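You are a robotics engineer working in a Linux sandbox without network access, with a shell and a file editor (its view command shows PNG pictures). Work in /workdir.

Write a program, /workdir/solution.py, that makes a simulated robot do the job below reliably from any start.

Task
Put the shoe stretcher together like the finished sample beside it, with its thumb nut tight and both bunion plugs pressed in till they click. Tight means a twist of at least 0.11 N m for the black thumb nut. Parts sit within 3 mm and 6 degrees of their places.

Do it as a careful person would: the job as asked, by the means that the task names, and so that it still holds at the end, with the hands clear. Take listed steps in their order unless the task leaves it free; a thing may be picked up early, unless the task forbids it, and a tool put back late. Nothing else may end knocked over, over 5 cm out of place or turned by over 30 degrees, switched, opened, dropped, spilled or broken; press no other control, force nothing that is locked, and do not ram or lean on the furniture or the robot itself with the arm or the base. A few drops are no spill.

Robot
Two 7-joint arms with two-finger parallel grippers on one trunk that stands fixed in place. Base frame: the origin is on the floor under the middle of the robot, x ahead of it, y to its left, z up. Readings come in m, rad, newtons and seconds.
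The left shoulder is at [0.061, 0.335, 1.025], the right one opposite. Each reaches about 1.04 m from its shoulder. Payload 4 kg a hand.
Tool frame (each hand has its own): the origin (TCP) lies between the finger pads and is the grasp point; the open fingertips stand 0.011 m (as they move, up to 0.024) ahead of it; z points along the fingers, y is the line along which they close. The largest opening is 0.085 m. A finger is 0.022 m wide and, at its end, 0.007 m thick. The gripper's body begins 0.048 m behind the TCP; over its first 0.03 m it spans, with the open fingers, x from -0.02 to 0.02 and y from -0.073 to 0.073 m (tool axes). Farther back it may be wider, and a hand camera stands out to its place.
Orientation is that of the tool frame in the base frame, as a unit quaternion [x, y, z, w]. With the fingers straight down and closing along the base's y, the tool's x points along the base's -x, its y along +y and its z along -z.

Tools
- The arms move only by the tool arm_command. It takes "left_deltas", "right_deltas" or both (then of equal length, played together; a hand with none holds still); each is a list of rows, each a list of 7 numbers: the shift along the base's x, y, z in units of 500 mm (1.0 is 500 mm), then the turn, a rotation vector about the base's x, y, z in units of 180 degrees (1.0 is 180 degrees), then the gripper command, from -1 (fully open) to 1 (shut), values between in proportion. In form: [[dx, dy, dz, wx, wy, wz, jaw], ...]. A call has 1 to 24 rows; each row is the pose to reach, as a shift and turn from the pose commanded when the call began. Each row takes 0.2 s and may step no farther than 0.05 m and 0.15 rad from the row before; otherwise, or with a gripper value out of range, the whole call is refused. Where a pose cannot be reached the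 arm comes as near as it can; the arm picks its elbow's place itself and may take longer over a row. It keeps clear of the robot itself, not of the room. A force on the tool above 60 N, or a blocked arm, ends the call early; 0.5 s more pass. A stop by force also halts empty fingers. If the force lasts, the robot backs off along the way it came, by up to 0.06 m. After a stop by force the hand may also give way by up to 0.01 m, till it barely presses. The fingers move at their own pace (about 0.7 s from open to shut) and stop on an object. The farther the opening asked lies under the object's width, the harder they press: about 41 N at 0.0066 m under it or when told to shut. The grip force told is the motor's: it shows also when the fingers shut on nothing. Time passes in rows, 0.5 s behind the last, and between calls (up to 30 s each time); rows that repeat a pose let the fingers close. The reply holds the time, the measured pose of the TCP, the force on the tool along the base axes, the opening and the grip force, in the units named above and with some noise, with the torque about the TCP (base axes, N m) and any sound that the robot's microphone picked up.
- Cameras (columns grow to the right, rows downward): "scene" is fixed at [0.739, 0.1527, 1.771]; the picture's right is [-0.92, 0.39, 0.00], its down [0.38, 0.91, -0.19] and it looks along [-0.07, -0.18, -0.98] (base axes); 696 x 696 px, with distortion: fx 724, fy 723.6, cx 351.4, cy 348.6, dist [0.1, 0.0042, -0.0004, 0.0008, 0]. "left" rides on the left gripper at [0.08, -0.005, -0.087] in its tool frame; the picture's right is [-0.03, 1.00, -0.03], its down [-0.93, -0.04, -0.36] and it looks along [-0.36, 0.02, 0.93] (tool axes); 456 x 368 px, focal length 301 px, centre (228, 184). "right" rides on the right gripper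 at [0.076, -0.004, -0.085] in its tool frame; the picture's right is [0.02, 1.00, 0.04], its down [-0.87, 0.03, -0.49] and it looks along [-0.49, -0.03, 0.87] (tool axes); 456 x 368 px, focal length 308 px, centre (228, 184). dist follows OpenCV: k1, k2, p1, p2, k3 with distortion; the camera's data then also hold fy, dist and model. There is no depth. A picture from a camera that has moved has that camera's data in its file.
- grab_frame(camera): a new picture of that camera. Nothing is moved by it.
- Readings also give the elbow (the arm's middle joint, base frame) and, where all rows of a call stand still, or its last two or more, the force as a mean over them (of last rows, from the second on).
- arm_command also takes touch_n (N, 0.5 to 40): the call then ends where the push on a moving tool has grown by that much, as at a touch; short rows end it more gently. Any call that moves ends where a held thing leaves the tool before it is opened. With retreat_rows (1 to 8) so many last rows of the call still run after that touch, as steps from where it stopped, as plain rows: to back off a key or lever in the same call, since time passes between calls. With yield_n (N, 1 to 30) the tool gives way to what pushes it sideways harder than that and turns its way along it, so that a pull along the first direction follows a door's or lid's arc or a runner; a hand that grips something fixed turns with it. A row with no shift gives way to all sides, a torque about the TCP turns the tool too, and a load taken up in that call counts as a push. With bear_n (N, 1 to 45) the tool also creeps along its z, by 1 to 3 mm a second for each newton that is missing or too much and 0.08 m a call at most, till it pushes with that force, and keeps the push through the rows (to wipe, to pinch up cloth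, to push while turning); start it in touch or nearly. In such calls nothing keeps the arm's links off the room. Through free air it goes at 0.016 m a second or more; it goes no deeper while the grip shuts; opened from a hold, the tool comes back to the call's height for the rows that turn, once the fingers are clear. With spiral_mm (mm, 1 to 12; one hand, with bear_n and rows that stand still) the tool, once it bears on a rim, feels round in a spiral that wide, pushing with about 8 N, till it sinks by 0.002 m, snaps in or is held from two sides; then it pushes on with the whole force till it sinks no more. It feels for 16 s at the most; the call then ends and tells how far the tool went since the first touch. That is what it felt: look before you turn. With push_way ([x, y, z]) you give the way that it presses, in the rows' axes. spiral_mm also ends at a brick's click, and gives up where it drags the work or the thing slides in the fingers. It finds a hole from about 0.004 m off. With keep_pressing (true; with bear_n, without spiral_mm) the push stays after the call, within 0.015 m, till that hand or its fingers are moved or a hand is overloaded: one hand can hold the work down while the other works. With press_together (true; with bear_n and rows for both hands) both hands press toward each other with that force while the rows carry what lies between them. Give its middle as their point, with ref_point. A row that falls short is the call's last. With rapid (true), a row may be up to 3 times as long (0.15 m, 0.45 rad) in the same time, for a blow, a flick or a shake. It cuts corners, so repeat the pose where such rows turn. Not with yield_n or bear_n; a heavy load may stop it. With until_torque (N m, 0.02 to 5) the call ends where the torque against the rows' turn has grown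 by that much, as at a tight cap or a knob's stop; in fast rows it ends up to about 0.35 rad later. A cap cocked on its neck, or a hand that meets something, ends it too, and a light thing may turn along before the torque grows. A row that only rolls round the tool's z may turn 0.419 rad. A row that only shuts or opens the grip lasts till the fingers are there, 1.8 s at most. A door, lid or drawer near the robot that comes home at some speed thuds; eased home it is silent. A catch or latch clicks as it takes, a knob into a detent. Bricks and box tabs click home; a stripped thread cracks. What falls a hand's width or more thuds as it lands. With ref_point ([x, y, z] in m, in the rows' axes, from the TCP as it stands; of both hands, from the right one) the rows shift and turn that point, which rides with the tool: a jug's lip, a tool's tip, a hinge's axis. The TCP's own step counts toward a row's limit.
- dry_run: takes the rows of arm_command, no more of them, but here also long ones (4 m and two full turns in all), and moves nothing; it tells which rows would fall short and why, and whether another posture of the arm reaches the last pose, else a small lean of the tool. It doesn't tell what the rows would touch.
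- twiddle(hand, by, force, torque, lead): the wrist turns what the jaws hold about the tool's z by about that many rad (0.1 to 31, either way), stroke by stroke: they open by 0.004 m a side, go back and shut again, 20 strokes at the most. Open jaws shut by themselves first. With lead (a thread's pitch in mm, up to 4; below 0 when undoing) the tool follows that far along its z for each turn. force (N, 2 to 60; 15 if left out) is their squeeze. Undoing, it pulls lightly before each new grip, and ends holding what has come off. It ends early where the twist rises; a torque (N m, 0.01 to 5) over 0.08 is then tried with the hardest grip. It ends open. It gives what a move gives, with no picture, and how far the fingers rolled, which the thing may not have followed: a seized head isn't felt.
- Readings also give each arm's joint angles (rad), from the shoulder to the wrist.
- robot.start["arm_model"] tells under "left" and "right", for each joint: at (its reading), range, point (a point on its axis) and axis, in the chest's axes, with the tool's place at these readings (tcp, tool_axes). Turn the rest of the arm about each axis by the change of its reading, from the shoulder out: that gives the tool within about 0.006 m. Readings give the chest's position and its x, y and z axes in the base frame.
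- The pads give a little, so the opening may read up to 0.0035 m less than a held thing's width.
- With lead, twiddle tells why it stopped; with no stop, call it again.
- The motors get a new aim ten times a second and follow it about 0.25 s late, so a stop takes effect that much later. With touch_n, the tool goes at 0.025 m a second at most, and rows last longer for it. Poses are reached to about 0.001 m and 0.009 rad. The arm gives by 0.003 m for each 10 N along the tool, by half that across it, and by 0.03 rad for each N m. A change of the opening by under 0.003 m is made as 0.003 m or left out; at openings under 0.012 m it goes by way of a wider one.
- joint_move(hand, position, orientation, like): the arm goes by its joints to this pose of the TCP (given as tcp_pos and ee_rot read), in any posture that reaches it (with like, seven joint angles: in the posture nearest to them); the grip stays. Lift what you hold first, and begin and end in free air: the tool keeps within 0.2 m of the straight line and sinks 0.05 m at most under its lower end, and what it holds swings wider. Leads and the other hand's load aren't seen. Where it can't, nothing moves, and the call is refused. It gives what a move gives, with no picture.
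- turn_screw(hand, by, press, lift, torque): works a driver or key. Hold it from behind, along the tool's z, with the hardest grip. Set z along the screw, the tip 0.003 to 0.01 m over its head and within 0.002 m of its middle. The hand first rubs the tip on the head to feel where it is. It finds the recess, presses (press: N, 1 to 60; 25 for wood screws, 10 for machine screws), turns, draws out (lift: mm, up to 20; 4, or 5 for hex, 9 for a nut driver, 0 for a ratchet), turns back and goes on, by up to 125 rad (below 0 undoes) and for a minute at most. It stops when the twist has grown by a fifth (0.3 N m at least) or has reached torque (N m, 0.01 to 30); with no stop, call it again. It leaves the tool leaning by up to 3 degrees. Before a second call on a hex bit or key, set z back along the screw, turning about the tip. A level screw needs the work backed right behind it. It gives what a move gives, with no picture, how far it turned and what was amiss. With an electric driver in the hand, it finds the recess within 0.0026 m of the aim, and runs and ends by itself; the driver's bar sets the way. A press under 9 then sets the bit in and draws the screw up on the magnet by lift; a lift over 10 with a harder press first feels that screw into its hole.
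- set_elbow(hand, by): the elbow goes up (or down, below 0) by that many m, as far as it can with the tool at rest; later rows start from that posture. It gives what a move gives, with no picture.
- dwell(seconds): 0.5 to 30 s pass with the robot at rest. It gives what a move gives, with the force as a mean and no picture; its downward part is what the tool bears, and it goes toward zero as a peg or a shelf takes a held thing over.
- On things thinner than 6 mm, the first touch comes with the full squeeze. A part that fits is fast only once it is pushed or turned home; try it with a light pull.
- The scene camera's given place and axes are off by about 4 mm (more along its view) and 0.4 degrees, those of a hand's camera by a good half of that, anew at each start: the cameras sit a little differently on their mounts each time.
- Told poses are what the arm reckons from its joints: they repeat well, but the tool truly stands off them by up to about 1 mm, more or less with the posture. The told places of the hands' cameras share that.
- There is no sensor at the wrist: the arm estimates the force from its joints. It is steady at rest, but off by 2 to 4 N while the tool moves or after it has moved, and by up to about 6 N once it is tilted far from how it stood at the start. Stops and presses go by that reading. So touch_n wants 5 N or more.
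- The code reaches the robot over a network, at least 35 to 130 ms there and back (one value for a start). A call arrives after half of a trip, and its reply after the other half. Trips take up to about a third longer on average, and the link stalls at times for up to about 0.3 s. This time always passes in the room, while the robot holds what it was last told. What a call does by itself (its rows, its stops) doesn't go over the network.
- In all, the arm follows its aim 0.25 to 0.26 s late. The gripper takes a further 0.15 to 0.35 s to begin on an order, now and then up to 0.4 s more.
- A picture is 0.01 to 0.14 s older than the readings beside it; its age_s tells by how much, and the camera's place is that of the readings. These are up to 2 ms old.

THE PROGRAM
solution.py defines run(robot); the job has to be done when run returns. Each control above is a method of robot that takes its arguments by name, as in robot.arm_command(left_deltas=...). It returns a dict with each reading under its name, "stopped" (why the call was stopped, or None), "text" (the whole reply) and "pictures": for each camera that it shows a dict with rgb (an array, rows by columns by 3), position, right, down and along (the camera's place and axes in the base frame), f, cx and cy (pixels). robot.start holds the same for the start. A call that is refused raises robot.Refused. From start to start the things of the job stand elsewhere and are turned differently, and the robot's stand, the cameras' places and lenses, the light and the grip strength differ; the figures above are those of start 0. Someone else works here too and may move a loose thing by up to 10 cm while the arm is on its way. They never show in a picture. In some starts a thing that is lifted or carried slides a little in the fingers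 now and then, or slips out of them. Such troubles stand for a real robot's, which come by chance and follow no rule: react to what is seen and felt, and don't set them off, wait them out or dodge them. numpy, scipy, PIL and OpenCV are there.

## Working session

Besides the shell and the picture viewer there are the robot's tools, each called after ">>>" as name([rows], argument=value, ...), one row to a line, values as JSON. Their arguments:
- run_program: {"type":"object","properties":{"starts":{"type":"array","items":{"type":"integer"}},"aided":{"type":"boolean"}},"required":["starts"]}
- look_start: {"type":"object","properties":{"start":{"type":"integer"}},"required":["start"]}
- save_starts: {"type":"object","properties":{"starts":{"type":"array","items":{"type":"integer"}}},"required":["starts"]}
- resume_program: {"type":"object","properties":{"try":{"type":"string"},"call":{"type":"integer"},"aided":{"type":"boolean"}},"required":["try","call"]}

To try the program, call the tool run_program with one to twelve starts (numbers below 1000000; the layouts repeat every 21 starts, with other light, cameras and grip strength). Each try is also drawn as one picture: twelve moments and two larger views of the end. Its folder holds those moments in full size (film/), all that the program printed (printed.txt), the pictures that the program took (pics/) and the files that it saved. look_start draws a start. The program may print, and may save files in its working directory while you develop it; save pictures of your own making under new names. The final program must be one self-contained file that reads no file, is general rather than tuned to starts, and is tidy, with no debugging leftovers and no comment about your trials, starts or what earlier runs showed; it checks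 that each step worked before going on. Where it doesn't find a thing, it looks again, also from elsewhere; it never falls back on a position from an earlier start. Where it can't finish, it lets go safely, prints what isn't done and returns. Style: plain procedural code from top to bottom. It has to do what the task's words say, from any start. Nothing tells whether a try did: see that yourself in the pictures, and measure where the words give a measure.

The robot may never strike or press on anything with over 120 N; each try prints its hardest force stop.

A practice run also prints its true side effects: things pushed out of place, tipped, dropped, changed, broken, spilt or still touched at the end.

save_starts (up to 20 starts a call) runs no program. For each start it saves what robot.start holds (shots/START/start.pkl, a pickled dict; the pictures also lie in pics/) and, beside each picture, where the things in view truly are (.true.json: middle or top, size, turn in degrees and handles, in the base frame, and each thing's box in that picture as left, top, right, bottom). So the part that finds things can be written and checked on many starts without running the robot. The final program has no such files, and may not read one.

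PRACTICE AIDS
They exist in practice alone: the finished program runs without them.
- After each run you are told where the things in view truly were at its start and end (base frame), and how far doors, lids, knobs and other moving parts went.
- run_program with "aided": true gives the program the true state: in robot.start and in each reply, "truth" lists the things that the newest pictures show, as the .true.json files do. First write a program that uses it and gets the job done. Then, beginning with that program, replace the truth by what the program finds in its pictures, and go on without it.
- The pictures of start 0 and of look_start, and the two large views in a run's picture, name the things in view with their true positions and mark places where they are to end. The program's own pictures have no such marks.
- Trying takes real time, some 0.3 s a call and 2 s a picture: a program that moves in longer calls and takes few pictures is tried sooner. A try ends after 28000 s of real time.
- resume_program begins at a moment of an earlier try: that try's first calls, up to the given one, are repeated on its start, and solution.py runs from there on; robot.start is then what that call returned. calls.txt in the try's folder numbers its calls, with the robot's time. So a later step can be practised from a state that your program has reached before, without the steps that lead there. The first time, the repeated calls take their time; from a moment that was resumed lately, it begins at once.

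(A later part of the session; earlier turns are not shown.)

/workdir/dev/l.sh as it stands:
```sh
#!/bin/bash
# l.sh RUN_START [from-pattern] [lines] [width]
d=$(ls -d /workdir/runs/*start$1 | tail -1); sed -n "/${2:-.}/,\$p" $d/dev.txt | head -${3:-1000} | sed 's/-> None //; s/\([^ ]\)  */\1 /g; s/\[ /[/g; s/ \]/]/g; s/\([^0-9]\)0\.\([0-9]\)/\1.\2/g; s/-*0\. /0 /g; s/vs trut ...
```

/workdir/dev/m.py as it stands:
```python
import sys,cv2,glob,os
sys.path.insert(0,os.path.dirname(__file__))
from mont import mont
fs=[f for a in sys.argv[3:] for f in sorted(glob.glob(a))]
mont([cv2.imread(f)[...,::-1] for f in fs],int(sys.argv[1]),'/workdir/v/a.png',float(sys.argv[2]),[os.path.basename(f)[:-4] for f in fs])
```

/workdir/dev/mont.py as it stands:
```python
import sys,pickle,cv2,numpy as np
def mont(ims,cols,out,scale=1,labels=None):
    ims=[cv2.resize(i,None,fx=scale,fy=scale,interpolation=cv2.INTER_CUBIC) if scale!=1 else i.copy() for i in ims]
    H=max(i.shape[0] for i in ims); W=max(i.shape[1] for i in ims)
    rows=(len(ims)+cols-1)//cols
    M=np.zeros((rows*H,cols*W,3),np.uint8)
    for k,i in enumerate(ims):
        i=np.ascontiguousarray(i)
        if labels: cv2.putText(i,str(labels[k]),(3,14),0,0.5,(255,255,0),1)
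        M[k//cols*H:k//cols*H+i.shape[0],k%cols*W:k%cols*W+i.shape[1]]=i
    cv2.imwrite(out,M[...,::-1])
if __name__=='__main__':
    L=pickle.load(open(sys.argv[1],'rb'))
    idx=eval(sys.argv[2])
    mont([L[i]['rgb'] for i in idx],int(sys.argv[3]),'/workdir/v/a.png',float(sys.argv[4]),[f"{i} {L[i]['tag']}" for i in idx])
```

```bash
cd /workdir && cat src/50_plan.py
```

```text
# ---------------------------------------------------------------- keeping clear of things

RELIEF_CORNER, RELIEF_CELLS = np.array([0.3, -0.75]), (1500, 800)     # a cell is a millimetre wide
BERTH = 8 * MM


def make_relief(without=()):
    """Two maps of the heights on the table: a close one for the fingers, one with a berth for all else."""
    unknown = 0 if SAMPLE in PLACE else 0.08
    heights = np.full(RELIEF_CELLS, ground(np.zeros(3)) + unknown, np.float32)
    beyond = [solid(prism(np.add(rounded(*half, 1), centre), 0, 100), 1) for half, centre in
              (((700, 100), (0, 360)), ((100, 150), (-560, 150)), ((100, 150), (560, 150)))]
    for piece in shapes_of(set(PLACE) - set(without)) + moved(beyond, PLACE[BOARD]):
        if 'planes' in piece:
            cells = (piece['v'][:, :2] - RELIEF_CORNER) / MM
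            low, high = np.maximum(cells.min(0).astype(int), 0), np.maximum(cells.max(0).astype(int) + 2, 0)
            window = heights[low[1]:high[1], low[0]:high[0]]
            if window.size:
                under = np.zeros(window.shape, np.float32)
                paint(under, cells - low)
                rows, columns = np.nonzero(under)
                roof = piece['planes'][piece['planes'][:, 2] > 0.3]
                tops = -(((np.c_[columns, rows] + low) * MM + RELIEF_CORNER) @ roof[:, :2].T + roof[:, 3]) / roof[:, 2]
                window[rows, columns] = np.maximum(window[rows, columns], tops.min(1))
    return np.array([cv2.dilate(heights, np.ones((3, 3))), cv2.dilate(heights, np.ones((15, 15))) + BERTH])


def heights_under(relief, layer, points):
    cells = np.clip((points[..., 1::-1] - RELIEF_CORNER[::-1]) / MM + 0.5, 0, np.subtract(RELIEF_CELLS, 1)).astype(int)
    return relief[layer, cells[..., 0], cells[..., 1]]


def fill(boxes, gap):
    """Points that fill boxes, which are given in mm by their ranges in x, y and z."""
    return MM * np.array([point for box in boxes for point in itertools.product(
        *(np.linspace(low, high, int(abs(high - low) / gap) + 2) for low, high in box))])


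@functools.lru_cache(None)
def hand_points(width, opening):
    """Points of a hand that shuts from an opening onto a width (mm), and the map that each one goes by."""
    tip, half = tip_lead(width * MM) / MM, opening / 2
    pad = [((-x, x), (width / 2, half + 6.6), (tip - back, tip - front)) for x, back, front in ((11, 37, 4.5), (9.5, 2, 1.4), (6.3, 1, 0))]
    finger = fill(pad + [((-7.5, 7.5), (half + 10, half + 13.5), (tip - 44, tip - 6))], 4)
    wide = half / 4 + 65
    body = fill([((-14, 14), (-half - 30, half + 30), (tip - 60, tip - 48)), ((-20, 20), (-wide, wide), (-85, -60)),
                 ((-38, 38), (-38, 38), (-340, -90)), ((-57, 100), (-28, 28), (-120, -83)),
                 ((-40, 75), (-55, 55), (-160, -138))], 15)
    return np.vstack([finger, finger * [1, -1, 1], body]), np.repeat([0, 1], [2 * len(finger), len(body)])


def bulk(name):
    """Points all over a thing."""
    v = corners(name)
    points, hull = fill([zip(v.min(0) / MM, v.max(0) / MM)], 10), ConvexHull(v).equations
    return np.vstack([v, points[np.max(points @ hull[:, :3].T + hull[:, 3], 1) < MM]])


def safe_levels(hand, poses, relief, opening=0.0):
    """For each pose, the height from which the hand, also opened that far, and its load are well clear of everything."""
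    width = float(reading(hand, 'gripper_width'))
    points = hand_points(round(width / MM), round(max(width, opening) / MM))[0]
    if hand in HELD:
        points = np.vstack([points, put(HELD[hand][1], bulk(HELD[hand][0]))])
    return np.array([T[2, 3] + 6 * MM + np.max(heights_under(relief, 1, put(T, points)) - put(T, points)[:, 2]) for T in poses])


def travel(hand, goal):
    """Goes to the goal, or as near over it as is safe. A load is carried low; an empty hand passes over everything."""
    now, relief = tool(hand), make_relief()
    goal = shift(z=max(safe_levels(hand, [goal], relief)[0] - goal[2, 3], 0)) @ goal
    path = [now] + line_to(hand, goal, 0.02 if hand in HELD else 0.035, 4)
    levels = maximum_filter1d(safe_levels(hand, path, relief), 13)[::4]
    if (hand not in HELD or SPINDLE not in PLACE) and norm((goal - now)[:2, 3]) > 0.1:
        levels = np.maximum(levels, PLACE[BOARD][2, 3] + 0.11)
    rows = np.arange(len(levels))
    levels = np.max(levels - 0.012 * np.abs(rows - rows[:, None]), 1)
    path = [shift(z=max(level - T[2, 3], 0)) @ T for T, level in zip(path[::4], levels)]
    if apart(path[0], now) > 2 * MM:
        move(hand, path[0], 0.02)
    follow(hand, path[1:])
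    if apart(path[-1], goal) > 2 * MM:
        move(hand, goal, 0.012)


# ---------------------------------------------------------------- choosing grasps

def pinch(point, yaw, pitch, width, cost, roll=0.0):
    """A grasp from above whose pads reach down to that point (mm)."""
    T = shift(*np.multiply(point, STATE['size'] * MM)) @ shift(z=(4.9 + width / 2 * abs(roll)) * MM) @ turn(z=yaw) @ DOWN
    width *= STATE['size'] * MM
    T = T @ turn(y=pitch) @ turn(x=roll) @ shift(6 * MM * np.sign(pitch), 0, 4.9 * MM - tip_lead(width))
    return dict(T=T, width=width + abs(roll) * 0.012, cost=cost + abs(pitch) + 8 * abs(roll), square=roll == 0)


def plug_grasps():
    """Grasps of a plug's head from all round."""
    size = STATE['size'] * MM
    # The tool's pitch from the dome, and how far the head's middle is from the pad's middle line and from its tip (mm).
    holds = [(0, 0, 3.5), (0.4, 3, 3), (2.35, 0, 3.5), (-2.35, 0, 3.5), (2.35, -4, 6), (2.35, 4, 6), (-2.35, -4, 6), (-2.35, 4, 6)]
    for lean, offset, side in itertools.product((0.42, 0.34, 0.26, 0, -0.35), (6, 4, 2, 0, -6), (1, -1)):
        depth = 4.87 + (7.75 * size / MM - 5.8 - 6.1 * abs(np.sin(lean)) - offset * np.sin(lean)) / np.cos(lean)
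        holds += [(side * (PI / 2 - lean), side * offset, depth)] * int(depth > 2.9)
    grasps = []
    for pitch, offset, depth in holds:
        T = shift(z=4.5 * size) @ DOWN @ turn(y=pitch) @ shift(offset * MM, 0, depth * MM - tip_lead(15 * size))
        grasps.append(dict(T=T, width=15.5 * size, cost=1 - 0.15 * depth, square=True))
    return grasps


def turning_grasps(centre, widths, yaws):
    """Slanting grasps from four sides, with which a block can be turned from one face onto another."""
    grasps = [(k, pinch((0, 0, -7), yaw, 0.8, widths[k % 2], 1)) for k, yaw in itertools.product(range(4), yaws)]
    return [dict(grasp, T=shift(*np.multiply(centre, STATE['size'] * MM)) @ turn(x=k * PI / 2) @ grasp['T']) for k, grasp in grasps]


def rough_grasps(name):
    """Grasps from above that take a thing just as it lies."""
    grasps, T = [], PLACE[name]
    for yaw, (offset, pitch) in itertools.product(np.arange(24) * PI / 12, ((0, 0), (6, 0), (-6, 0), (0, 0.6), (0, -0.6), (0, -1))):
        frame = inv(T) @ shift(*middle(name, T)) @ turn(z=yaw) @ DOWN @ turn(y=pitch)
        across = put(inv(frame), corners(name))[:, 1]
        width = np.ptp(across)
        if width < 0.066:
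            grasps.append(dict(T=frame @ shift(offset * MM, across.min() + width / 2, (6 - 3 * abs(pitch)) * MM - tip_lead(width)),
                               width=width, cost=abs(offset) / 6 + 3 * abs(pitch) + 100 * width, square=False))
    return grasps


def grasps_of(name):
    """Ways to take a thing: the tool's pose in its frame, its width there, a cost, and whether the hold is square."""
    halves, pitches, each = (0, PI), (0, 0.3, -0.3, 0.55, -0.55), itertools.product
    if name in TOES:
        return [pinch((x, 10 * TOES[name][0], z), yaw, pitch, 37, abs(x + 8) / 25 + z / 40, roll)
                for (x, z), yaw, pitch, roll in each(((-8, 6), (-8, 15), (-28, 8), (10, 5), (6, 11)), halves, pitches,
                                                     (0, 0.25, -0.25, 0.45, -0.45))
                ] + turning_grasps((-46, 6 * TOES[name][0], 18), (34.5, 40), (0,))
    if name == HEEL:
        return [pinch(point, yaw + across, pitch, width, cost) for (point, across, width, cost), yaw, pitch in
                each((((8, 0, 25), 0, 51.5, 0), ((0, 0, 33), PI / 2, 47.6, 0.6)), halves, pitches)
                ] + turning_grasps((4, 0, 28), (51.5, 49.6), halves)
    if name == BRIDGE:
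        return [pinch((0, 0, 1.5), yaw + across, pitch, width, cost) for (across, width, cost), yaw, pitch in
                each(((PI / 2, 24.4, 0), (0, 44, 0.3)), halves, pitches + (0.8, -0.8))]
    if name == NUT:
        return [pinch((0, 0, z), 0, pitch, 24.7, z / 5) for z, pitch in each((2, 5), pitches + (0.8, -0.8))]
    if name == SPINDLE:
        return [pinch((x, 0, 10), yaw, pitch, 7, 0) for x, yaw, pitch in each((-48, -70), halves, pitches)]
    return plug_grasps()


def grasp_costs(hand, poses, grasps, relief=None, spare=4 * MM):
    """What each grasp (columns) costs with the thing at each pose (rows); endless where the hand cannot go.

    With a relief, the hand must be clear of it with that much opening to spare.
    """
    tools = np.reshape(poses, (-1, 1, 4, 4)) @ np.reshape([grasp['T'] for grasp in grasps], (-1, 4, 4))
    costs = strain(hand, tools) + [grasp['cost'] for grasp in grasps] + np.where(tools[..., 2, 2] > -0.2, np.inf, 0)
    if relief is not None:
        for row, column in np.argwhere(np.isfinite(costs)):
            width = grasps[column]['width']
            points, layers = hand_points(round(width / MM), round((width + spare) / MM))
            points = put(tools[row, column], points)
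            if np.any(points[:, 2] < heights_under(relief, layers, points) + 0.3 * MM):
                costs[row, column] = np.inf
    return costs


def symmetries(name):
    count = 24 if name in PLUGS + (NUT,) else 2 if name == BRIDGE else 1
    return np.array([turn(z=a) for a in np.arange(count) * 2 * PI / count])


def ways_to_take(hand, name, grasps):
    """Those of the grasps that are open to the hand where the thing lies, each with its pose and the opening to come with."""
    T, relief = PLACE[name], make_relief([name])
    hover = put(T, SHAPE[name][0]['v'])[:, 2].min() - heights_under(relief, 0, middle(name, T))
    relief += hover if abs(hover) < 4 * MM else 0
    poses, ways = T @ symmetries(name), {}
    for spare, extra in ((7 * MM, 1.2), (12 * MM, 0.4), (18 * MM, 0)):
        costs = grasp_costs(hand, poses, grasps, relief, spare + 2 * MM) + extra
        for k, cost in enumerate(costs.min(0)):
            if cost < ways.get(k, {'cost': np.inf})['cost']:
                ways[k] = dict(grasps[k], pose=poses[costs[:, k].argmin()], opening=grasps[k]['width'] + spare, cost=cost)
    return list(ways.values())


def seats(name):
    """The poses on the spindle in which a part may be let go."""
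    return shift(z=LET_GO[name] * MM) @ seat(name) @ symmetries(name)


def best_carry(ways, poses, relief, spare=4 * MM):
    """The cheapest (hand, grasp, pose) that brings a thing to one of the poses, or None."""
    best, least = None, np.inf
    for hand, grasps in ways.items():
        costs = grasp_costs(hand, poses, grasps, relief, spare)
        if costs.min(initial=np.inf) < least:
            row, column = np.unravel_index(costs.argmin(), costs.shape)
            best, least = (hand, grasps[column], poses[row]), costs.min()
    return best


def least_costs(ways, poses):
    """For each pose of a thing, the cost of the cheapest of these grasps, by the arms' reach alone."""
    return np.min([grasp_costs(hand, poses, grasps).min(1, initial=np.inf) for hand, grasps in ways.items()], 0)


def square(grasps):
    return [grasp for grasp in grasps if grasp['square']]


def ways_to_seat(hand, name):
    """The grasps with which the hand could put the part on the spindle."""
    grasps = square(grasps_of(name))
    costs = grasp_costs(hand, PLACE[SPINDLE] @ seats(name), grasps, make_relief([name])).min(0)
    return [dict(grasp, cost=cost) for grasp, cost in zip(grasps, costs) if np.isfinite(cost)]


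def footprint(points, margin):
    """Points that cover the ground under these, and a margin round it."""
    hull = ConvexHull(points[:, :2]).equations
    cover = grid(0.3, 0.3, 6 * MM).reshape(-1, 3)
    return cover[np.max(cover[:, :2] @ hull[:, :2].T + hull[:, 2], 1) < margin]


def on_board(points, border):
    return np.all(np.abs(put(inv(PLACE[BOARD]), points))[:, :2] < corners(BOARD).max(0)[:2] - border)


def is_free(points, relief):
    return heights_under(relief, 1, points).max() < PLACE[BOARD][2, 3] + BERTH + 2 * MM


def usual_face(name):
    return turn(y=PI / 2 if name in PLUGS else 0)


def off_the_ground(ways, poses):
    """Those of the grasps that keep the hand above z = 0 with the thing at one of the poses."""
    def lowest(grasp):
        points = hand_points(round(grasp['width'] / MM), round(grasp['width'] / MM) + 4)[0]
        return max(put(T @ grasp['T'], points)[:, 2].min() for T in poses)
    return {hand: [grasp for grasp in grasps if lowest(grasp) > 0.3 * MM] for hand, grasps in ways.items()}


def plan_stopover(name, face, near, ways, onward=None):
    """(hand, grasp, pose) that lays a part, turned so, on a free spot of the board where an onward grasp can take it."""
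    lying = resting(name, face)
    relief, under = make_relief([name]), footprint(put(lying, corners(name)), 10 * MM)
    spots = np.array([PLACE[BOARD] @ shift(*point) for point in grid(0.33, 0.13, 0.025).reshape(-1, 3)])
    spots = (spots[:, None] @ [turn(z=a) for a in np.arange(12) * PI / 6]).reshape(-1, 4, 4)
    border, rolls = 0.025 if name in PLUGS else 0, symmetries(name)[::12]
    poses = [T @ lying @ roll for T in spots if on_board(put(T, under), border) and is_free(put(T, under), relief) for roll in rolls]
    costs = least_costs(off_the_ground(ways, shift(z=2 * MM) @ lying @ rolls), poses) + [4 * apart(T, near) for T in poses]
    if onward:
        costs += least_costs(off_the_ground(onward, lying @ rolls), poses).reshape(-1, len(rolls)).min(1).repeat(len(rolls))
    for k in np.argsort(costs)[:min(np.isfinite(costs).sum(), 600)]:
        carry = best_carry(ways, [shift(z=2 * MM) @ poses[k]], relief)
        if carry and (not onward or best_carry(onward, poses[k] @ rolls, relief, 24 * MM)):
            return carry[:2] + (poses[k],)
    return None


def plan_carry(name):
    """The next carry (hand, grasp, pose) that brings a loose part nearer to its seat, or None, and whether it ends there."""
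    now, onward = PLACE[name], {hand: ways_to_seat(hand, name) for hand in SIDE}
    ways = {hand: ways_to_take(hand, name, grasps_of(name)) for hand in SIDE}
    direct = best_carry({hand: square(ways[hand]) for hand in SIDE}, PLACE[SPINDLE] @ seats(name), make_relief([name]))
    if direct:
        return direct, True
    usual, any_way = usual_face(name), dict.fromkeys(SIDE, square(grasps_of(name)))
    useful = off_the_ground(any_way, resting(name, usual) @ symmetries(name)[::12])
    carry = plan_stopover(name, usual, now, ways, onward)
    if abs(tilt(now) - tilt(usual)) > 0.3:
        carry = carry or plan_stopover(name, usual, now, ways, useful)
        if name in BLOCKS:
            carry = carry or plan_stopover(name, turn(y=PI / 2 if name == HEEL else -PI / 2), now, ways, useful)
    if not carry:
        ways = {hand: ways_to_take(hand, name, rough_grasps(name)) for hand in SIDE}
        for further in (onward, useful, any_way):
            carry = carry or plan_stopover(name, now, now, ways, further)
    return carry, False


def upright_grasps(point, width, lean=0.0):
    """Poses of a hand that stands straight over a point of the spindle, or leans that far, with its fingertips there."""
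    return [pinch(np.subtract(point, 6 * np.sign(pitch) * (turn(z=yaw) @ DOWN)[:3, 0]), yaw, pitch, width, 2 * abs(np.sign(pitch)))
            for yaw, pitch in itertools.product(np.arange(12) * PI / 6, {0, lean, -lean})]


def knob_grasps():
    """Poses of a hand that stands round the knob and leans away from the nut."""
    width = 38.2 * STATE['size'] * MM
    knob = shift(*np.multiply(KNOB, STATE['size'] * MM))
    return [dict(T=knob @ turn(x=roll) @ turn(y=-lean) @ turn(z=yaw) @ DOWN @ shift(z=8 * MM - tip_lead(width)),
                 width=width, cost=4 * abs(roll) + 2 * abs(lean - 0.5))
            for roll, lean, yaw in itertools.product((0, 0.2, -0.2), (0.3, 0.5, 0.7), (0, PI))]


def nut_and_knob_hands():
    return ('right', 'left') if PLACE[SPINDLE][1, 0] < 0 else ('left', 'right')


def plan_cage():
    """(hand, grasp, pose) with which the knob is held while the nut is turned."""
    return best_carry({nut_and_knob_hands()[1]: knob_grasps()}, [PLACE[SPINDLE]], make_relief([SPINDLE]), 0.014)


def reach_costs(name, poses, relief):
    """For each pose of the spindle, how hard it is to reach that part's seat; endless where the seat is not over bare board."""
    level = [grasp for grasp in square(grasps_of(name)) if grasp['T'][2, 2] < -0.8]
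    if name in PLUGS:
        costs = least_costs(dict.fromkeys(SIDE, upright_grasps(SEAT[name] + 30 * UP, 0)), poses)
    elif name == NUT:
        hand, helper = nut_and_knob_hands()
        costs = least_costs({hand: upright_grasps(SEAT[NUT] + 15 * UP, 25)}, poses) + least_costs({helper: knob_grasps()}, poses)
    else:
        costs = least_costs(dict.fromkeys(SIDE, level), poses @ seat(name))
    under = footprint(corners(name), 4 * MM)
    bare = [on_board(home[None, :3, 3], 6 * MM) and heights_under(relief, 0, put(home, under)).max() < home[2, 3] + 3 * MM
            for home in poses @ seat(name)]
    return np.where(bare, costs, np.inf)


def workable(name):
    """Whether that part can be put on, pressed home or tightened with the spindle where it lies."""
    return (np.isfinite(reach_costs(name, PLACE[SPINDLE][None], make_relief([name, SPINDLE]))[0])
            and (name in STATE['built'] or any(ways_to_seat(hand, name) for hand in SIDE)) and (name != NUT or bool(plan_cage())))


def places_for_spindle(name, ways, relief):
    """Ways to shift the spindle and swing it about its knob, each as a row of poses, the most promising for that part first."""
    pivot, steps = shift(KNOB[0] * STATE['size'] * MM), np.arange(-11, 12)
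    offsets = 2.2 * MM * steps * np.abs(steps)
    moves = np.array(list(itertools.product(offsets[3:-3], offsets, (0, 0.1, -0.1, 0.2, -0.2, 0.33, -0.33, 0.5, -0.5))))
    poses = np.array([shift(x, y) @ PLACE[SPINDLE] @ pivot @ turn(z=a) @ inv(pivot) for x, y, a in moves])
    costs = least_costs(ways, poses) + norm(moves * [4, 4, 1], axis=1) + reach_costs(name, poses, relief)
    costs += np.where(norm(poses[:, :3, 3] - PLACE[SPINDLE][:3, 3], axis=1) < 0.015, np.inf, 0)
    costs += sum(np.minimum(reach_costs(part, poses, relief), 3) for part in SEAT if part not in STATE['built'])
    finished, outline = footprint(corners(SAMPLE), 7 * MM)[::3], ConvexHull(corners(SAMPLE)[:, :2]).equations
    costs += [8 * np.mean(np.abs(heights_under(relief, 1, put(T, finished)) - BERTH - PLACE[BOARD][2, 3]) > 3 * MM) for T in poses]
    for part in set(PLACE) & set(SEAT):
        points = inv(poses) @ PLACE[part] @ np.insert(corners(part)[::5], 3, 1, 1).T
        gaps = (outline @ points[:, [0, 1, 3]]).max(1).min(1)
        costs += (6 if part == name else 1.5) * np.exp(-np.maximum(gaps, 0) / 0.02)
    now = PLACE[SPINDLE] @ pivot
    for k in np.argsort(costs)[:np.isfinite(costs).sum()]:
        if on_board((poses[k] @ pivot)[None, :3, 3], 5 * MM) or not moves[k, :2].any():
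            yield costs[k], [shift(x, y) @ now @ turn(z=a) @ inv(pivot) for x, y, a in np.linspace(0, 1, 21)[:, None] * moves[k]]


def plan_slide(name):
    """(hand, grasp, poses) that get the spindle to where that part, and if possible all the rest, can be worked on.

    It is slid through these poses. Only a bare spindle that is hemmed in is lifted; then there is a single pose.
    """
    now, relief = PLACE[SPINDLE], make_relief([SPINDLE])
    ways = {hand: ways_to_take(hand, SPINDLE, grasps_of(SPINDLE)) for hand in SIDE}
    body = np.vstack([np.linspace(a, b, int(norm(b - a) / (5 * MM)) + 1, endpoint=False)
                      for piece in SHAPE[SPINDLE] for a, b in zip(piece['a'], piece['b'])])
    lift, worth_sliding = None, np.inf
    for cost, stages in places_for_spindle(name, ways, relief):
        if cost > worth_sliding:
            break
        overlap = [np.max(heights_under(relief, 0, put(T, body)) - put(T, body)[:, 2]) for T in stages]
        plan = None
        if max(overlap) < max(overlap[0], 3 * MM) + MM:
            for hand, grasps in ways.items():
                worst = grasp_costs(hand, stages[::2], grasps, relief).max(0)
                plan = (hand, grasps[worst.argmin()], stages) if np.isfinite(worst).any() else plan
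        carry = not (plan or lift or STATE['built']) and overlap[-1] < 3 * MM and best_carry(ways, stages[-1:], relief)
        PLACE[SPINDLE] = stages[-1]
        works = (plan or carry) and workable(name)
        PLACE[SPINDLE] = now
        if works and plan:
            return plan
        if works:
            lift, worth_sliding = carry[:2] + (stages[-1:],), cost + 3
    return lift
```

```bash
cd /workdir && dev/l.sh 10 'first plug' 75 200
```

```text
 note_missing() +sample [794. 174.] +label [729. 231.] +spindle [702. -38.] +long [647. -244.] +short toe [789. -235.] +heel block [522. 111.] +holder [577. -67.] +bridge plate [560 169.] +thumb nut [
 inspect(spindle) #6 t=10.0
  measure(spindle) -> ([704. -40.5 723.8] r[0 0 -85.5], .5416, .9927) share .54 moved [2.1 1.5 -6.2] r[0 0 -.7] T [.2 0 .8] o001
  measure(spindle) -> ([704.2 -40.5 723.5] r[0 0 -85.5], .5459, .9941) share .55 moved [0 .2 -.3] r[0 0 0.] T [.4 0 .5] o002
  measure(spindle) -> ([704.2 -40.5 723.5] r[0 0 -85.5], .5445, .994) share .54 moved [0 1. 0.] r[0 0 .9] T [.4 0 .5] o003
 inspect -> .
 measure(spindle) -> ([704.2 -40.5 723.5] r[0 0 -85.5], .5421, .9941) share .54 moved [0 0 -0.] r[0 0 -0.] T [.4 0 .5] o004
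 measure(spindle) -> ([704.2 -40.5 723.5] r[0 0 -85.5], .5427, 1) share .54 moved [0 0 0.] r[0 0 -0.] T [.4 0 .5] o005
 measure(spindle) -> ([704.2 -40.5 723.5] r[0 0 -85.5], .5433, 1) share .54 moved [0 0 -0.] r[0 0 0.] T [.4 0 .5] o006
 note_missing() +sample [797. 174.] +label [732. 230.] +long [648. -248.] +short toe [791. -238.] +heel block [522. 110.] +holder [578. -69.] +bridge plate [561. 169.] +thumb nut [540 -33.] +first plu
fit_part(long) #16 t=42.0
 inspect(long) #17 t=42.0
  measure(long) -> ([647.9 -247.2 724.1] r[0 0 -165.1], .9561, 1) share .96 moved [0 0 -0.] r[0 0 0.] T [1.3 -1.5 1.1] o007
  measure(long) -> ([647.9 -247.2 724.] r[0 0 -165.1], .9541, 1) share .95 moved [0 0 -0.] r[0 0 0.] T [1.3 -1.5 1.] o008
 inspect -> .
 take(right, long, G<[-8.3 9.9 30.] r[0 -162.8 -0.] c.6 o55>) #23 t=58.3
  lower 8N -> False left [-.6 -.9 -.8] dF [-1.2 -.3 1.5] #35
 take share .99 moved [.5 -.6 .3] r[0 0 -.1] T [.7 0 1.4] o009
 put_on(right, G<[-8.3 9.9 30.] r[0 -162.8 -0.] c.6 o55>, [55.3 14.3 2.8] r[0 0 0.]) #38 t=83.7
  check_hold(right) share .98 moved [-.1 .3 -.3] r[.1 -.1 -.5] T [-.1 -1.2 1.7] o010
  check_hold(right) share .97 moved [0 0 -.1] r[.1 -.1 -0.] T [.5 0 2.2] o011
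  sight_spindle(long) share .80 moved [2.5 2.4 -.1] r[0 0 .3] T [-.1 0 .4] o012
   miss [-.4 -.4 52.3]
  lower 10N -> False left [.4 -.6 -.1] dF [-.4 .5 .8] #45
  check_hold(right) share .97 moved [0 0 -0.] r[0 0 0.] T [.2 -.9 2.6] o013
  sight_spindle(long) share .65 moved [.3 .2 0.] r[0 0 -.1] T [.2 -.2 .4] o014
   miss [.4 2.8 22.4]
  lower 7N -> True left [.3 -.6 5.2] dF [-.2 -1.2 2.] #51
  check_hold(right) share .97 moved [0 0 0.] r[0 0 0.] T [.9 -.4 2.1] o015
  sight_spindle(long) share .74 moved [.3 .1 0.] r[0 0 -.2] T [.5 -.5 .4] o016
   miss [.3 .3 2.2]
 off_seat(long) #54 t=105.8
  sight_spindle(long) share .75 moved [2.2 2.8 1.5] r[0 0 -.1] T [.9 -.2 1.8] o017
 off_seat -> [.3 -.1 .8] r[.1 -.2 .3] share .96 moved [.3 -.1 -5.3] r[.1 -.2 .3] T [.6 -.2 2.5] o018
fit_part -> True
fit_part(short) #63 t=126.1
 inspect(short) #66 t=137.9
  measure(short) -> ([789.5 -238.4 725.] r[0 0 -63.1], .8997, 1) share .90 moved [0 0 -0.] r[0 0 .1] T [-.6 -.6 2.] o019
  measure(short) -> ([789.5 -238.4 725.] r[0 0 -63.1], .901, 1) share .90 moved [0 0 -.1] r[0 0 .1] T [-.6 -.6 2.] o020
 inspect -> .
 take(right, short, G<[-7.6 -9.9 38.9] r[0 162.8 0.] c1.3 o55>) #72 t=145.1
 take -> RAISED share .08 moved [.5 -1. -.1] r[0 0 -1.] T [-38.2 -5.2 1.9] o021
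fit_part -> RAISED
short: the short toe has been moved
clear_hands() #76 t=151.2
fit_part(short) #78 t=156.5
 forget_moved() -short
 note_missing() +short [827. -237.]
 inspect(short) #79 t=156.5
  measure(short) -> ([825.4 -236.9 724.9] r[0 0 -73.3], .9019, 1) share .90 moved [0 0 -0.] r[0 0 .1] T [-.8 -.9 1.9] o022
  measure(short) -> ([825.4 -236.9 724.9] r[0 0 -73.3], .9019, 1) share .90 moved [0 .1 -0.] r[0 0 .1] T [-.8 -.9 1.9] o023
 inspect -> .
 plan_stopover(short, [0 0 0.] r[0 0 0.], [825.4 -236.9 724.9] r[0 0 -73.3]) -> (right, G<[-8. -14.4 33.1] r[0 178.6 22.4] c2.5 o58>, [704.1 -262. 723.5] r[0 0 -116.8])
 take(right, short, G<[-8. -14.4 33.1] r[0 178.6 22.4] c2.5 o58>) #85 t=164.7
  lower 8N -> False left [.6 -.3 .6] dF [1.1 -.6 1.1] #97
 take share .85 moved [.5 .2 -.4] r[0 0 -.2] T [1.5 -1.3 2.5] o024
 lay_down(right, [704.1 -262. 723.5] r[0 0 -116.8]) #99 t=186.5
  lower 6N -> True left [.1 .7 4.9] dF [-.3 1.1 1.] #101
fit_part -> False
fit_part(short) #104 t=196.0
 inspect(short) #107 t=201.9
  measure(short) -> ([703.3 -261. 724.2] r[0 0 -118.5], .9239, 1) share .93 moved [.2 -1.2 -1.1] r[0 -.4 -2.1] T [-.1 -.9 1.3] o025
  measure(short) -> ([703.3 -261. 724.2] r[0 0 -118.5], .9225, 1) share .93 moved [-2.1 -1.2 .2] r[.2 -.4 -.4] T [0 -.9 1.3] o026
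 inspect -> .
 take(right, short, G<[-8. -9.9 38.] r[0 180 0.] c.4 o55>) #114 t=210.6
  lower 8N -> False left [0 -.3 .6] dF [.1 1.3 1.3] #126
 take share .84 moved [0 -.6 .2] r[0 0 -.4] T [.5 -.7 1.4] o027
 put_on(right, G<[-8. -9.9 38.] r[0 180 0.] c.4 o55>, [55.3 -14.3 2.8] r[0 0 0.]) #129 t=235.0
  check_hold(right) share .83 moved [0 -.3 .1] r[.3 -.1 -.4] T [.2 -1.1 1.6] o028
  check_hold(right) share .82 moved [0 0 -0.] r[0 .1 0.] T [.6 -.9 2.] o029
  sight_spindle(short) share .76 moved [-1.9 -2.8 .5] r[0 0 .2] T [.4 -.9 2.4] o030
   miss [-1.4 -.9 51.3]
  lower 10N -> False left [-.1 .5 0.] dF [1.7 1.5 .8] #141
  check_hold(right) share .83 moved [0 0 0.] r[0 0 0.] T [.8 -1.1 1.9] o031
  sight_spindle(short) share .79 moved [0 .2 0.] r[0 0 -0.] T [.6 -.9 2.4] o032
```

```bash
cd /workdir && dev/l.sh 10 'fit_part(first plug)' 60 220; d=$(ls -d runs/*start10 | tail -1); echo $d; sed -n '378,398p' $d/calls.txt | cut -c1-250
```

```text
fit_part(first plug) #366 t=867.9
 inspect(first plug) #369 t=881.6
  measure(first plug) -> ([508.5 -68.4 720.] r[58. 74.8 -56.3], .8168, 1) share .82 moved [-.2 2.4 -.9] r[-5.2 -.3 1.6] T [1.3 -.4 1.] o080
  measure(first plug) -> ([508.5 -68.4 719.9] r[58.4 74.3 -55.2], .8196, 1) share .82 moved [-2.5 .1 0.] r[-.3 0 1.1] T [1.4 -.4 1.] o081
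 inspect -> .
 slide_spindle(first plug) #376 t=890.0
  plan_slide(first plug) -> (right, G<[-42.5 0 34.7] r[0 -148.5 -0.] c.8 o25>, .)
  take(right, spindle, G<[-42.5 0 34.7] r[0 -148.5 -0.] c.8 o25>) #376 t=890.0
   lower 8N -> False left [.2 -.4 .3] dF [2.2 .6 2.6] #390
  take -> RAISED share .74 moved [.4 -.2 -1.3] r[0 0 .1] T [.8 -.5 1.4] o082
 slide_spindle -> RAISED
fit_part -> RAISED
first plug: the fingers missed the spindle and shut to 25.2 mm
clear_hands() #392 t=917.1
fit_part(first plug) #396 t=926.4
 inspect(first plug) #397 t=926.4
  measure(first plug) -> ([508.7 -68.3 719.8] r[57.8 75.6 -56.8], .7868, 1) share .79 moved [.1 .2 -0.] r[.3 .3 .8] T [1.5 -.3 .8] o083
  measure(first plug) -> ([508.7 -68.3 719.8] r[58.2 75.3 -56.3], .7855, 1) share .79 moved [0 0 -0.] r[0 0 .6] T [1.5 -.3 .8] o084
  measure(first plug) -> ([508.7 -68.4 719.8] r[58.6 75.1 -56.8], .794, 1) share .79 moved [0 -.7 .1] r[-12.8 .3 -.1] T [1.5 -.3 .8] o085
 inspect -> .
 slide_spindle(first plug) #405 t=936.7
  plan_slide(first plug) -> (right, G<[-42.5 0 34.7] r[0 -148.5 -0.] c.8 o25>, .)
  take(right, spindle, G<[-42.5 0 34.7] r[0 -148.5 -0.] c.8 o25>) #405 t=936.7
   lower 8N -> False left [.1 .8 -.4] dF [-.7 .5 1.5] #419
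  take -> RAISED share .70 moved [.8 -.7 -1.1] r[0 0 -.2] T [-.4 .1 1.6] o086
 slide_spindle -> RAISED
fit_part -> RAISED
first plug: the fingers missed the spindle and shut to 24.5 mm
clear_hands() #421 t=966.2
fit_part(first plug) #425 t=975.6
 inspect(first plug) #426 t=975.6
  measure(first plug) -> ([508.6 -68.3 720.1] r[57.7 75.7 -56.4], .8327, 1) share .83 moved [-.3 -.1 -.1] r[-1. .1 .9] T [1.4 -.3 1.1] o087
  measure(first plug) -> ([508.6 -68.3 720.1] r[58.4 75.1 -56.1], .8356, 1) share .84 moved [0 -.7 .1] r[-13. .3 .7] T [1.4 -.3 1.1] o088
 inspect -> .
 slide_spindle(first plug) #434 t=986.2
  plan_slide(first plug) -> (right, G<[-42.5 0 34.7] r[0 -148.5 -0.] c.8 o25>, .)
  take(right, spindle, G<[-42.5 0 34.7] r[0 -148.5 -0.] c.8 o25>) #434 t=986.2
   lower 8N -> False left [.3 -.1 0.] dF [-1. .6 0.] #448
  take -> RAISED share .67 moved [1.3 -.2 -.9] r[0 0 .1] T [-.1 -.4 1.8] o089
 slide_spindle -> RAISED
fit_part -> RAISED
first plug: the fingers missed the spindle and shut to 24.5 mm
clear_hands() #450 t=1012.9
fit_part(first plug) #454 t=1022.2
 inspect(first plug) #455 t=1022.2
  measure(first plug) -> ([508.3 -68.5 719.5] r[57.5 76.3 -57.], .7417, 1) share .74 moved [.5 -.3 .1] r[-.2 .3 .2] T [1.2 -.5 .5] o090
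  measure(first plug) -> ([508.3 -68.5 719.5] r[57.5 76.2 -57.], .7412, 1) share .74 moved [0 0 0.] r[0 0 .1] T [1.2 -.5 .5] o091
  measure(first plug) -> ([508.3 -68.5 719.5] r[62. 71.1 -50.9], .7491, 1) share .75 moved [2.9 1.4 1.6] r[.1 1. .2] T [1.2 -.5 .5] o092
  measure(first plug) -> ([508.3 -68.5 719.5] r[61.8 71.2 -50.5], .7552, 1) share .76 moved [.1 .7 .1] r[12.9 -1.9 .2] T [1.2 -.5 .5] o093
 inspect -> .
 slide_spindle(first plug) #463 t=1032.5
  plan_slide(first plug) -> (right, G<[-42.5 0 34.7] r[0 -148.5 -0.] c.8 o25>, .)
  take(right, spindle, G<[-42.5 0 34.7] r[0 -148.5 -0.] c.8 o25>) #463 t=1032.5
   lower 8N -> False left [-.5 -.4 -.3] dF [-1.4 -1.3 1.8] #477
  take -> RAISED share .65 moved [1.4 -.1 -.7] r[0 0 .1] T [0 -.5 2.1] o094
 slide_spindle -> RAISED
fit_part -> RAISED
first plug: the fingers missed the spindle and shut to 24.8 mm
clear_hands() #479 t=1065.2
fit_part(first plug) #483 t=1074.3
runs/024_start10
378 898.5 s arm_command
379 900.0 s arm_command
380 900.1 s grab_frame
381 901.5 s arm_command
382 901.7 s grab_frame
383 902.8 s arm_command
384 902.9 s grab_frame
385 905.5 s arm_command
386 906.4 s arm_command
387 907.5 s arm_command
388 908.5 s arm_command
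389 909.5 s arm_command
390 914.1 s arm_command
391 915.9 s arm_command
392 917.1 s arm_command
393 918.7 s arm_command
394 920.7 s arm_command
395 922.2 s arm_command
396 926.4 s arm_command
397 926.5 s grab_frame
398 928.9 s arm_command
```

```bash
cd /workdir && cat src/40_arm.py; ls runs/024_start10 | head -20
```

```text
# ---------------------------------------------------------------- the arms

def call(control, **arguments):
    """Runs one of the robot's controls and keeps its readings."""
    robot = STATE['robot']
    try:
        reply = getattr(robot, control)(**arguments)
    except robot.Refused as refusal:
        raise Trouble(f'the robot refused {control}: {refusal}')
    STATE['readings'].update(reply)
    for hand in list(HELD):
        if 'left the tool' in str(reply.get('stopped')) or reading(hand, 'gripper_width') < STATE['opening'][hand] + 2 * MM:
            name, hold = HELD.pop(hand)
            STATE['last seen'][name] = tool(hand) @ hold
            PLACE[name] = STATE['last seen'][name]
            if not over_seat(name):
                del PLACE[name]
            STATE['tumbled'].add(name)
            raise Trouble(f'the {name} has slipped out of the {hand} hand')
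    return reply


def reading(hand, what):
    return np.array(STATE['readings'][f'{hand}_{what}'])


def tool(hand):
    T = shift(*reading(hand, 'tcp_pos'))
    T[:3, :3] = Rotation.from_quat(reading(hand, 'ee_rot')).as_matrix()
    return T


def shoulder(hand):
    return np.array([0.06, 0.33 * SIDE[hand], 1.025])


def posture(hand, T):
    """The arm's stretch and its wrist's bend and roll at tool poses, with the elbow up and outward."""
    x, y, z, tcp = (T[..., :3, k] for k in range(4))
    wrist = tcp - WRIST_TO_TCP * z - shoulder(hand)
    stretch, way = norm(wrist, axis=-1, keepdims=True), unit(wrist)
    along = np.minimum((UPPER_ARM ** 2 - FOREARM ** 2 + stretch ** 2) / (2 * stretch), UPPER_ARM)
    outward = 0.825 * unit(UP - way * way[..., 2:]) + 0.565 * SIDE[hand] * unit(np.cross(UP, way))
    forearm = unit(wrist - along * way - np.sqrt(UPPER_ARM ** 2 - along ** 2) * outward)
    hinge = np.cross(z, forearm)
    return (stretch[..., 0], np.arctan2(norm(hinge, axis=-1), np.sum(forearm * z, -1)),
            SIDE[hand] * np.arctan2(np.sum(hinge * x, -1), np.sum(hinge * y, -1)))


def strain(hand, T, limit=1.0):
    """How near the arm is to its limits at tool poses; endless where it cannot reach them."""
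    stretch, bend, roll = posture(hand, T)
    use = np.abs([(stretch - 0.53) / 0.184, (bend - 1.18) / 0.75, roll / 2.65])
    return np.where(use.max(0) < limit, np.sum(use ** 6, 0), np.inf)


def lean_and_yaw(T):
    lean = between(-UP, T[:3, 2])
    return lean, heading(turn(*-lean) @ T @ DOWN)


def play(hand, poses, **options):
    """One call of arm_command through these poses."""
    now = tool(hand)
    jaw = float(np.clip(1 - 2 * STATE['opening'][hand] / FULL_OPENING, -1, 1))
    rows = [np.r_[(T[:3, 3] - now[:3, 3]) / 0.5, rotvec(T @ inv(now)) / PI, jaw].tolist() for T in poses]
    return call('arm_command', **{hand + '_deltas': rows}, **options)


def line_to(hand, goal, step, split=1):
    """Poses on the straight line to the goal, turning the way round that the wrist allows."""
    now = tool(hand)
    (lean, yaw), (end_lean, end_yaw) = lean_and_yaw(now), lean_and_yaw(goal)
    spin = wrap(end_yaw - yaw)
    if abs(spin) > 0.5:
        wanted = -SIDE[hand] * (posture(hand, goal)[2] - reading(hand, 'joint angles')[6])
        spin = wanted + wrap(spin - wanted)
    count = split * (int(max(apart(goal, now) / step, (abs(spin) + norm(end_lean - lean)) / 0.13)) + 1)
    return [shift(*(now[:3, 3] + t * (goal - now)[:3, 3])) @ turn(*(lean + t * (end_lean - lean)))
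            @ turn(z=yaw + t * spin) @ DOWN for t in np.arange(1, count + 1) / count]


def follow(hand, poses):
    """Moves through free air; raises Trouble where the tool does not get there."""
    for first in range(0, len(poses), 23):
        rows = poses[first:first + 23]
        reply = play(hand, rows + rows[-1:])
        if reply['stopped']:
            raise Trouble(f'the {hand} arm was stopped: {reply["stopped"]}')
        if apart(tool(hand), rows[-1]) > 0.012 or norm(rotvec(rows[-1] @ inv(tool(hand)))) > 0.06:
            raise Trouble(f'the {hand} arm fell short')


def move(hand, goal, step=0.03):
    follow(hand, line_to(hand, goal, step))


def lower(hand, goal, force):
    """Moves slowly to the goal or to a touch; tells whether it touched."""
    rest = reading(hand, 'ft_force')[2]
    while True:
        poses = line_to(hand, goal, 4 * MM if apart(tool(hand), goal) > 0.04 else 2 * MM)
        stopped = play(hand, poses[:24], touch_n=force)['stopped']
        if stopped or len(poses) <= 24:
            return bool(stopped) or reading(hand, 'ft_force')[2] - rest > force


def settle(hand, goal):
    """Moves to a nearby pose and takes up what is left of the error."""
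    for _ in range(4):
        move(hand, goal, 0.01)
        if apart(tool(hand), goal) < 0.3 * MM and norm(rotvec(goal @ inv(tool(hand)))) < 0.005:
            break


def grip(hand, opening):
    """Drives the fingers to that opening and gives the opening that they reached."""
    STATE['opening'][hand] = opening
    play(hand, [tool(hand)] * 3)
    return float(reading(hand, 'gripper_width'))


def calibrate(hand):
    """Finds where the hand's camera really sits, by the open fingers that it sees."""
    pictures = STATE['robot'].start['pictures'][hand], call('grab_frame', camera=hand)['pictures'][hand]
    told = inv(tool(hand)) @ told_camera(pictures[1])
    views, fingers = [make_view(picture, told) for picture in pictures], finger_shape(reading(hand, 'gripper_width'))
    starts = [shift(*point) for point in itertools.product(np.arange(-6, 7, 3) * MM, repeat=3)]
    error, share, _ = best_fit(views, fingers, starts, [3 * MM] * 3 + [0.003] * 3, (6, 4, 2, 1, 1), told)
    STATE['mount'][hand] = inv(error) @ told if share > 0.5 else told
    STATE['told mount'][hand] = told


def look(hand):
    """A new view from a hand's camera."""
    picture = call('grab_frame', camera=hand)['pictures'][hand]
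    T = told_camera(picture) @ inv(STATE['told mount'][hand])
    width = reading(hand, 'gripper_width')
    fingers = moved(finger_shape(width) + knuckle_shape(width), T)
    load = moved(SHAPE[HELD[hand][0]], T @ HELD[hand][1]) if hand in HELD else []
    return dict(make_view(picture, T @ STATE['mount'][hand]), tool=T, fingers=fingers, cover=fingers + load)


calls.txt
dev.txt
film
film.png
o001_measure.jpg
o002_measure.jpg
o003_measure.jpg
o004_measure.jpg
o005_measure.jpg
o006_measure.jpg
o007_measure.jpg
o008_measure.jpg
o009_take.jpg
o010_check_hold.jpg
o011_check_hold.jpg
o012_sight_spindle.jpg
o013_check_hold.jpg
o014_sight_spindle.jpg
o015_check_hold.jpg
o016_sight_spindle.jpg
```

```bash
cd /workdir && ls runs/024_start10/o08[2]* && python dev/m.py 2 1.0 runs/024_start10/o082* runs/024_start10/o086*
```

```text
runs/024_start10/o082_take.jpg
```

```bash
cd /workdir && dev/l.sh 9 'has been moved' 70 230
```

```text
long: the long toe has been moved
clear_hands() #29 t=61.4
fit_part(long) #31 t=68.4
 forget_moved() -long
 note_missing() +long [765. -297.]
 inspect(long) #32 t=68.4
  measure(long) -> ([764.3 -296.6 728.3] r[0 0 33.8], .9052, 1) share .91 moved [0 -.1 0.] r[0 0 -.2] T [.7 -1.1 .3] o010
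  measure(long) -> ([764.3 -296.6 728.3] r[0 0 33.8], .9012, 1) share .90 moved [0 -.1 0.] r[0 0 -.2] T [.7 -1.1 .3] o011
 inspect -> .
 take(right, long, G<[-8.3 10.3 29.1] r[180 0 0.] c.7 o56>) #38 t=75.5
  lower 8N -> False left [-.1 -.3 -.3] dF [-.8 -.4 -2.2] #50
 take share .86 moved [-1.3 1. -.1] r[0 0 .6] T [-1. -1. .2] o012
 put_on(right, G<[-8.3 10.3 29.1] r[180 0 0.] c.7 o56>, [57.3 14.9 2.9] r[0 0 -0.]) #53 t=99.5
  check_hold(right) share .88 moved [0 .1 -.1] r[-.1 1.1 0.] T [-.2 -.9 1.3] o013
  FOLLOW right at [722. -159.5 835.5] r[119.6 -134.4 -0.] [.69 1.42 -2.16] goal [722.2 -159.4 835.2] r[-119.8 134.4 -0.] [.69 1.42 -2.16] [.079 1.183 -.67 .658 .621 1.426 -2.161]
 put_on -> RAISED
fit_part -> RAISED
long: the long toe has slipped out of the right hand
clear_hands() #54 t=103.9
fit_part(long) #57 t=114.1
 note_missing() +long [810 -181.]
 inspect(long) #58 t=114.1
  measure(long) -> ([813. -182.7 725.5] r[15.2 -3.5 71.4], .3318, 1) share .33 moved [-.4 -3.5 -2.5] r[9.9 -10.7 3.6] T [8.4 2.1 28.6] o014
  measure(long) -> ([942.5 -378.5 715.6] r[-6.3 6.2 -87.4], .3946, 1) share .39 moved [3.2 -2. -.5] r[-8. .2 -1.5] T [160.1 -181.9 17.] o015
  measure(long) -> ([958.1 -365. 729.3] r[-14.7 1.5 105.2], .5168, 1) share .52 moved [-2.4 -2.8 -3.5] r[0 -.3 .7] T [150.8 -178.2 31.5] o016
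  measure(long) -> ([959.8 -368. 725.9] r[-9.9 6.2 105.6], .5337, 1) share .53 moved [-3.1 -.7 -1.6] r[5.7 -.9 .8] T [154.5 -181. 29.3] o017
 inspect -> RAISED
fit_part -> RAISED
long: the long toe is not where it seemed to be
clear_hands() #65 t=123.9
fit_part(long) #66 t=139.1
 note_missing() +long [791. -200.]
 inspect(long) #78 t=158.7
  measure(long) -> ([784.6 -199.1 732.7] r[0 0 -113.1], .2754, 1) share .28 moved [.1 -.6 .6] r[0 0 0.] T [.7 -7.4 35.7] o018
  measure(long) -> ([785.8 -199. 731.9] r[6.2 -7.6 -114.], .3039, 1) share .30 moved [-.6 1. -.8] r[8.2 .8 -1.2] T [-1.1 -6.6 36.3] o019
  measure(long) -> ([928.4 -361.2 765.3] r[-94.6 59.6 -96.1], .4707, 1) share .47 moved [-.1 1.7 2.2] r[.2 .8 -.3] T [152.5 -174.4 35.1] o020
  measure(long) -> ([929.2 -361.7 764.8] r[-94.7 59.4 -95.1], .4879, 1) share .49 moved [-1.3 2.6 1.] r[.1 -.7 .4] T [153.3 -174.5 34.5] o021
 inspect -> RAISED
fit_part -> RAISED
long: the long toe is not where it seemed to be
clear_hands() #85 t=170.3
fit_part(long) #86 t=186.6
 note_missing() +long [833. -161.]
 inspect(long) #89 t=191.7
  measure(long) -> ([836.2 -161.8 728.3] r[-8.7 -5.2 44.4], .1846, 1) share .18 moved [2.3 -2.4 .4] r[-9.7 -1.9 4.5] T [27.3 35.3 29.1] o022
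  measure(long) -> ([941. -331.3 715.8] r[-.9 3.2 -85.5], .3301, 1) share .33 moved [.6 -1. -.3] r[-2.6 1.6 -.2] T [156.6 -134.9 18.4] o023
  measure(long) -> ([947.2 -328.4 744.9] r[-17.5 -30.5 101.5], .4794, 1) share .48 moved [-.6 .8 .9] r[1.4 -.9 1.3] T [134.8 -147.9 39.5] o024
  measure(long) -> ([947.6 -329.1 744.4] r[-17.1 -29.7 101.6], .5093, 1) share .51 moved [-.7 -1.1 1.7] r[.8 .2 -0.] T [135.3 -148.6 39.3] o025
 inspect -> RAISED
fit_part -> RAISED
long: the long toe is not where it seemed to be
clear_hands() #95 t=198.1
fit_part(long) #96 t=212.2
 note_missing() +long [841. -176.]
 inspect(long) #121 t=259.7
  measure(long) -> ([839.8 -175.9 729.4] r[0 0 22.9], .08038, 1) share .08 moved [-.1 0 0.] r[0 0 .2] T [35.9 22.9 32.4] o026
  measure(long) -> ([812.5 -173.3 729.3] r[2. -3.9 67.3], .258, 1) share .26 moved [-.2 -.2 1.4] r[-.5 -4.1 .1] T [5. 16.1 31.8] o027
  measure(long) -> ([799.4 -204.3 754.7] r[-91.8 137.8 11.3], .8466, 1) share .85 moved [2.7 2.3 -7.5] r[16.2 -2.7 -.4] T [-1. .3 18.4] o028
  measure(long) -> ([799.4 -204.4 754.8] r[-91.8 137.8 11.1], .8381, 1) share .84 moved [-2.2 1. .5] r[.1 .1 -0.] T [-1. .3 18.5] o029
 inspect -> .
 plan_stopover(long, [0 0 0.] r[0 -90 -0.], [799.4 -204.4 754.8] r[-91.8 137.8 11.1]) -> (right, G<[-38.5 6.2 3.8] r[70.1 0 -165.8] c2.1 o54>, [581.6 -335. 804.7] r[66.8 -70.8 66.8])
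 take(right, long, G<[-38.5 6.2 3.8] r[70.1 0 -165.8] c2.1 o54>) #128 t=268.8
  lower 8N -> False left [.2 -.2 -.4] dF [.2 1.8 1.1] #140
 take share .97 moved [-.2 0 -.4] r[0 0 0.] T [-4. 1.3 18.9] o030
 lay_down(right, [581.6 -335. 804.7] r[66.8 -70.8 66.8]) #143 t=302.2
  lower 6N -> False left [.3 -.3 3.] dF [-2.5 -.4 2.6] #146
fit_part -> False
fit_part(long) #148 t=313.9
 inspect(long) #151 t=320.6
  measure(long) -> ([584.9 -335.8 805.2] r[67.3 -70.4 67.7], .8771, 1) share .88 moved [.5 -3.1 .5] r[.8 0 .1] T [1.1 -1. 51.6] o031
```

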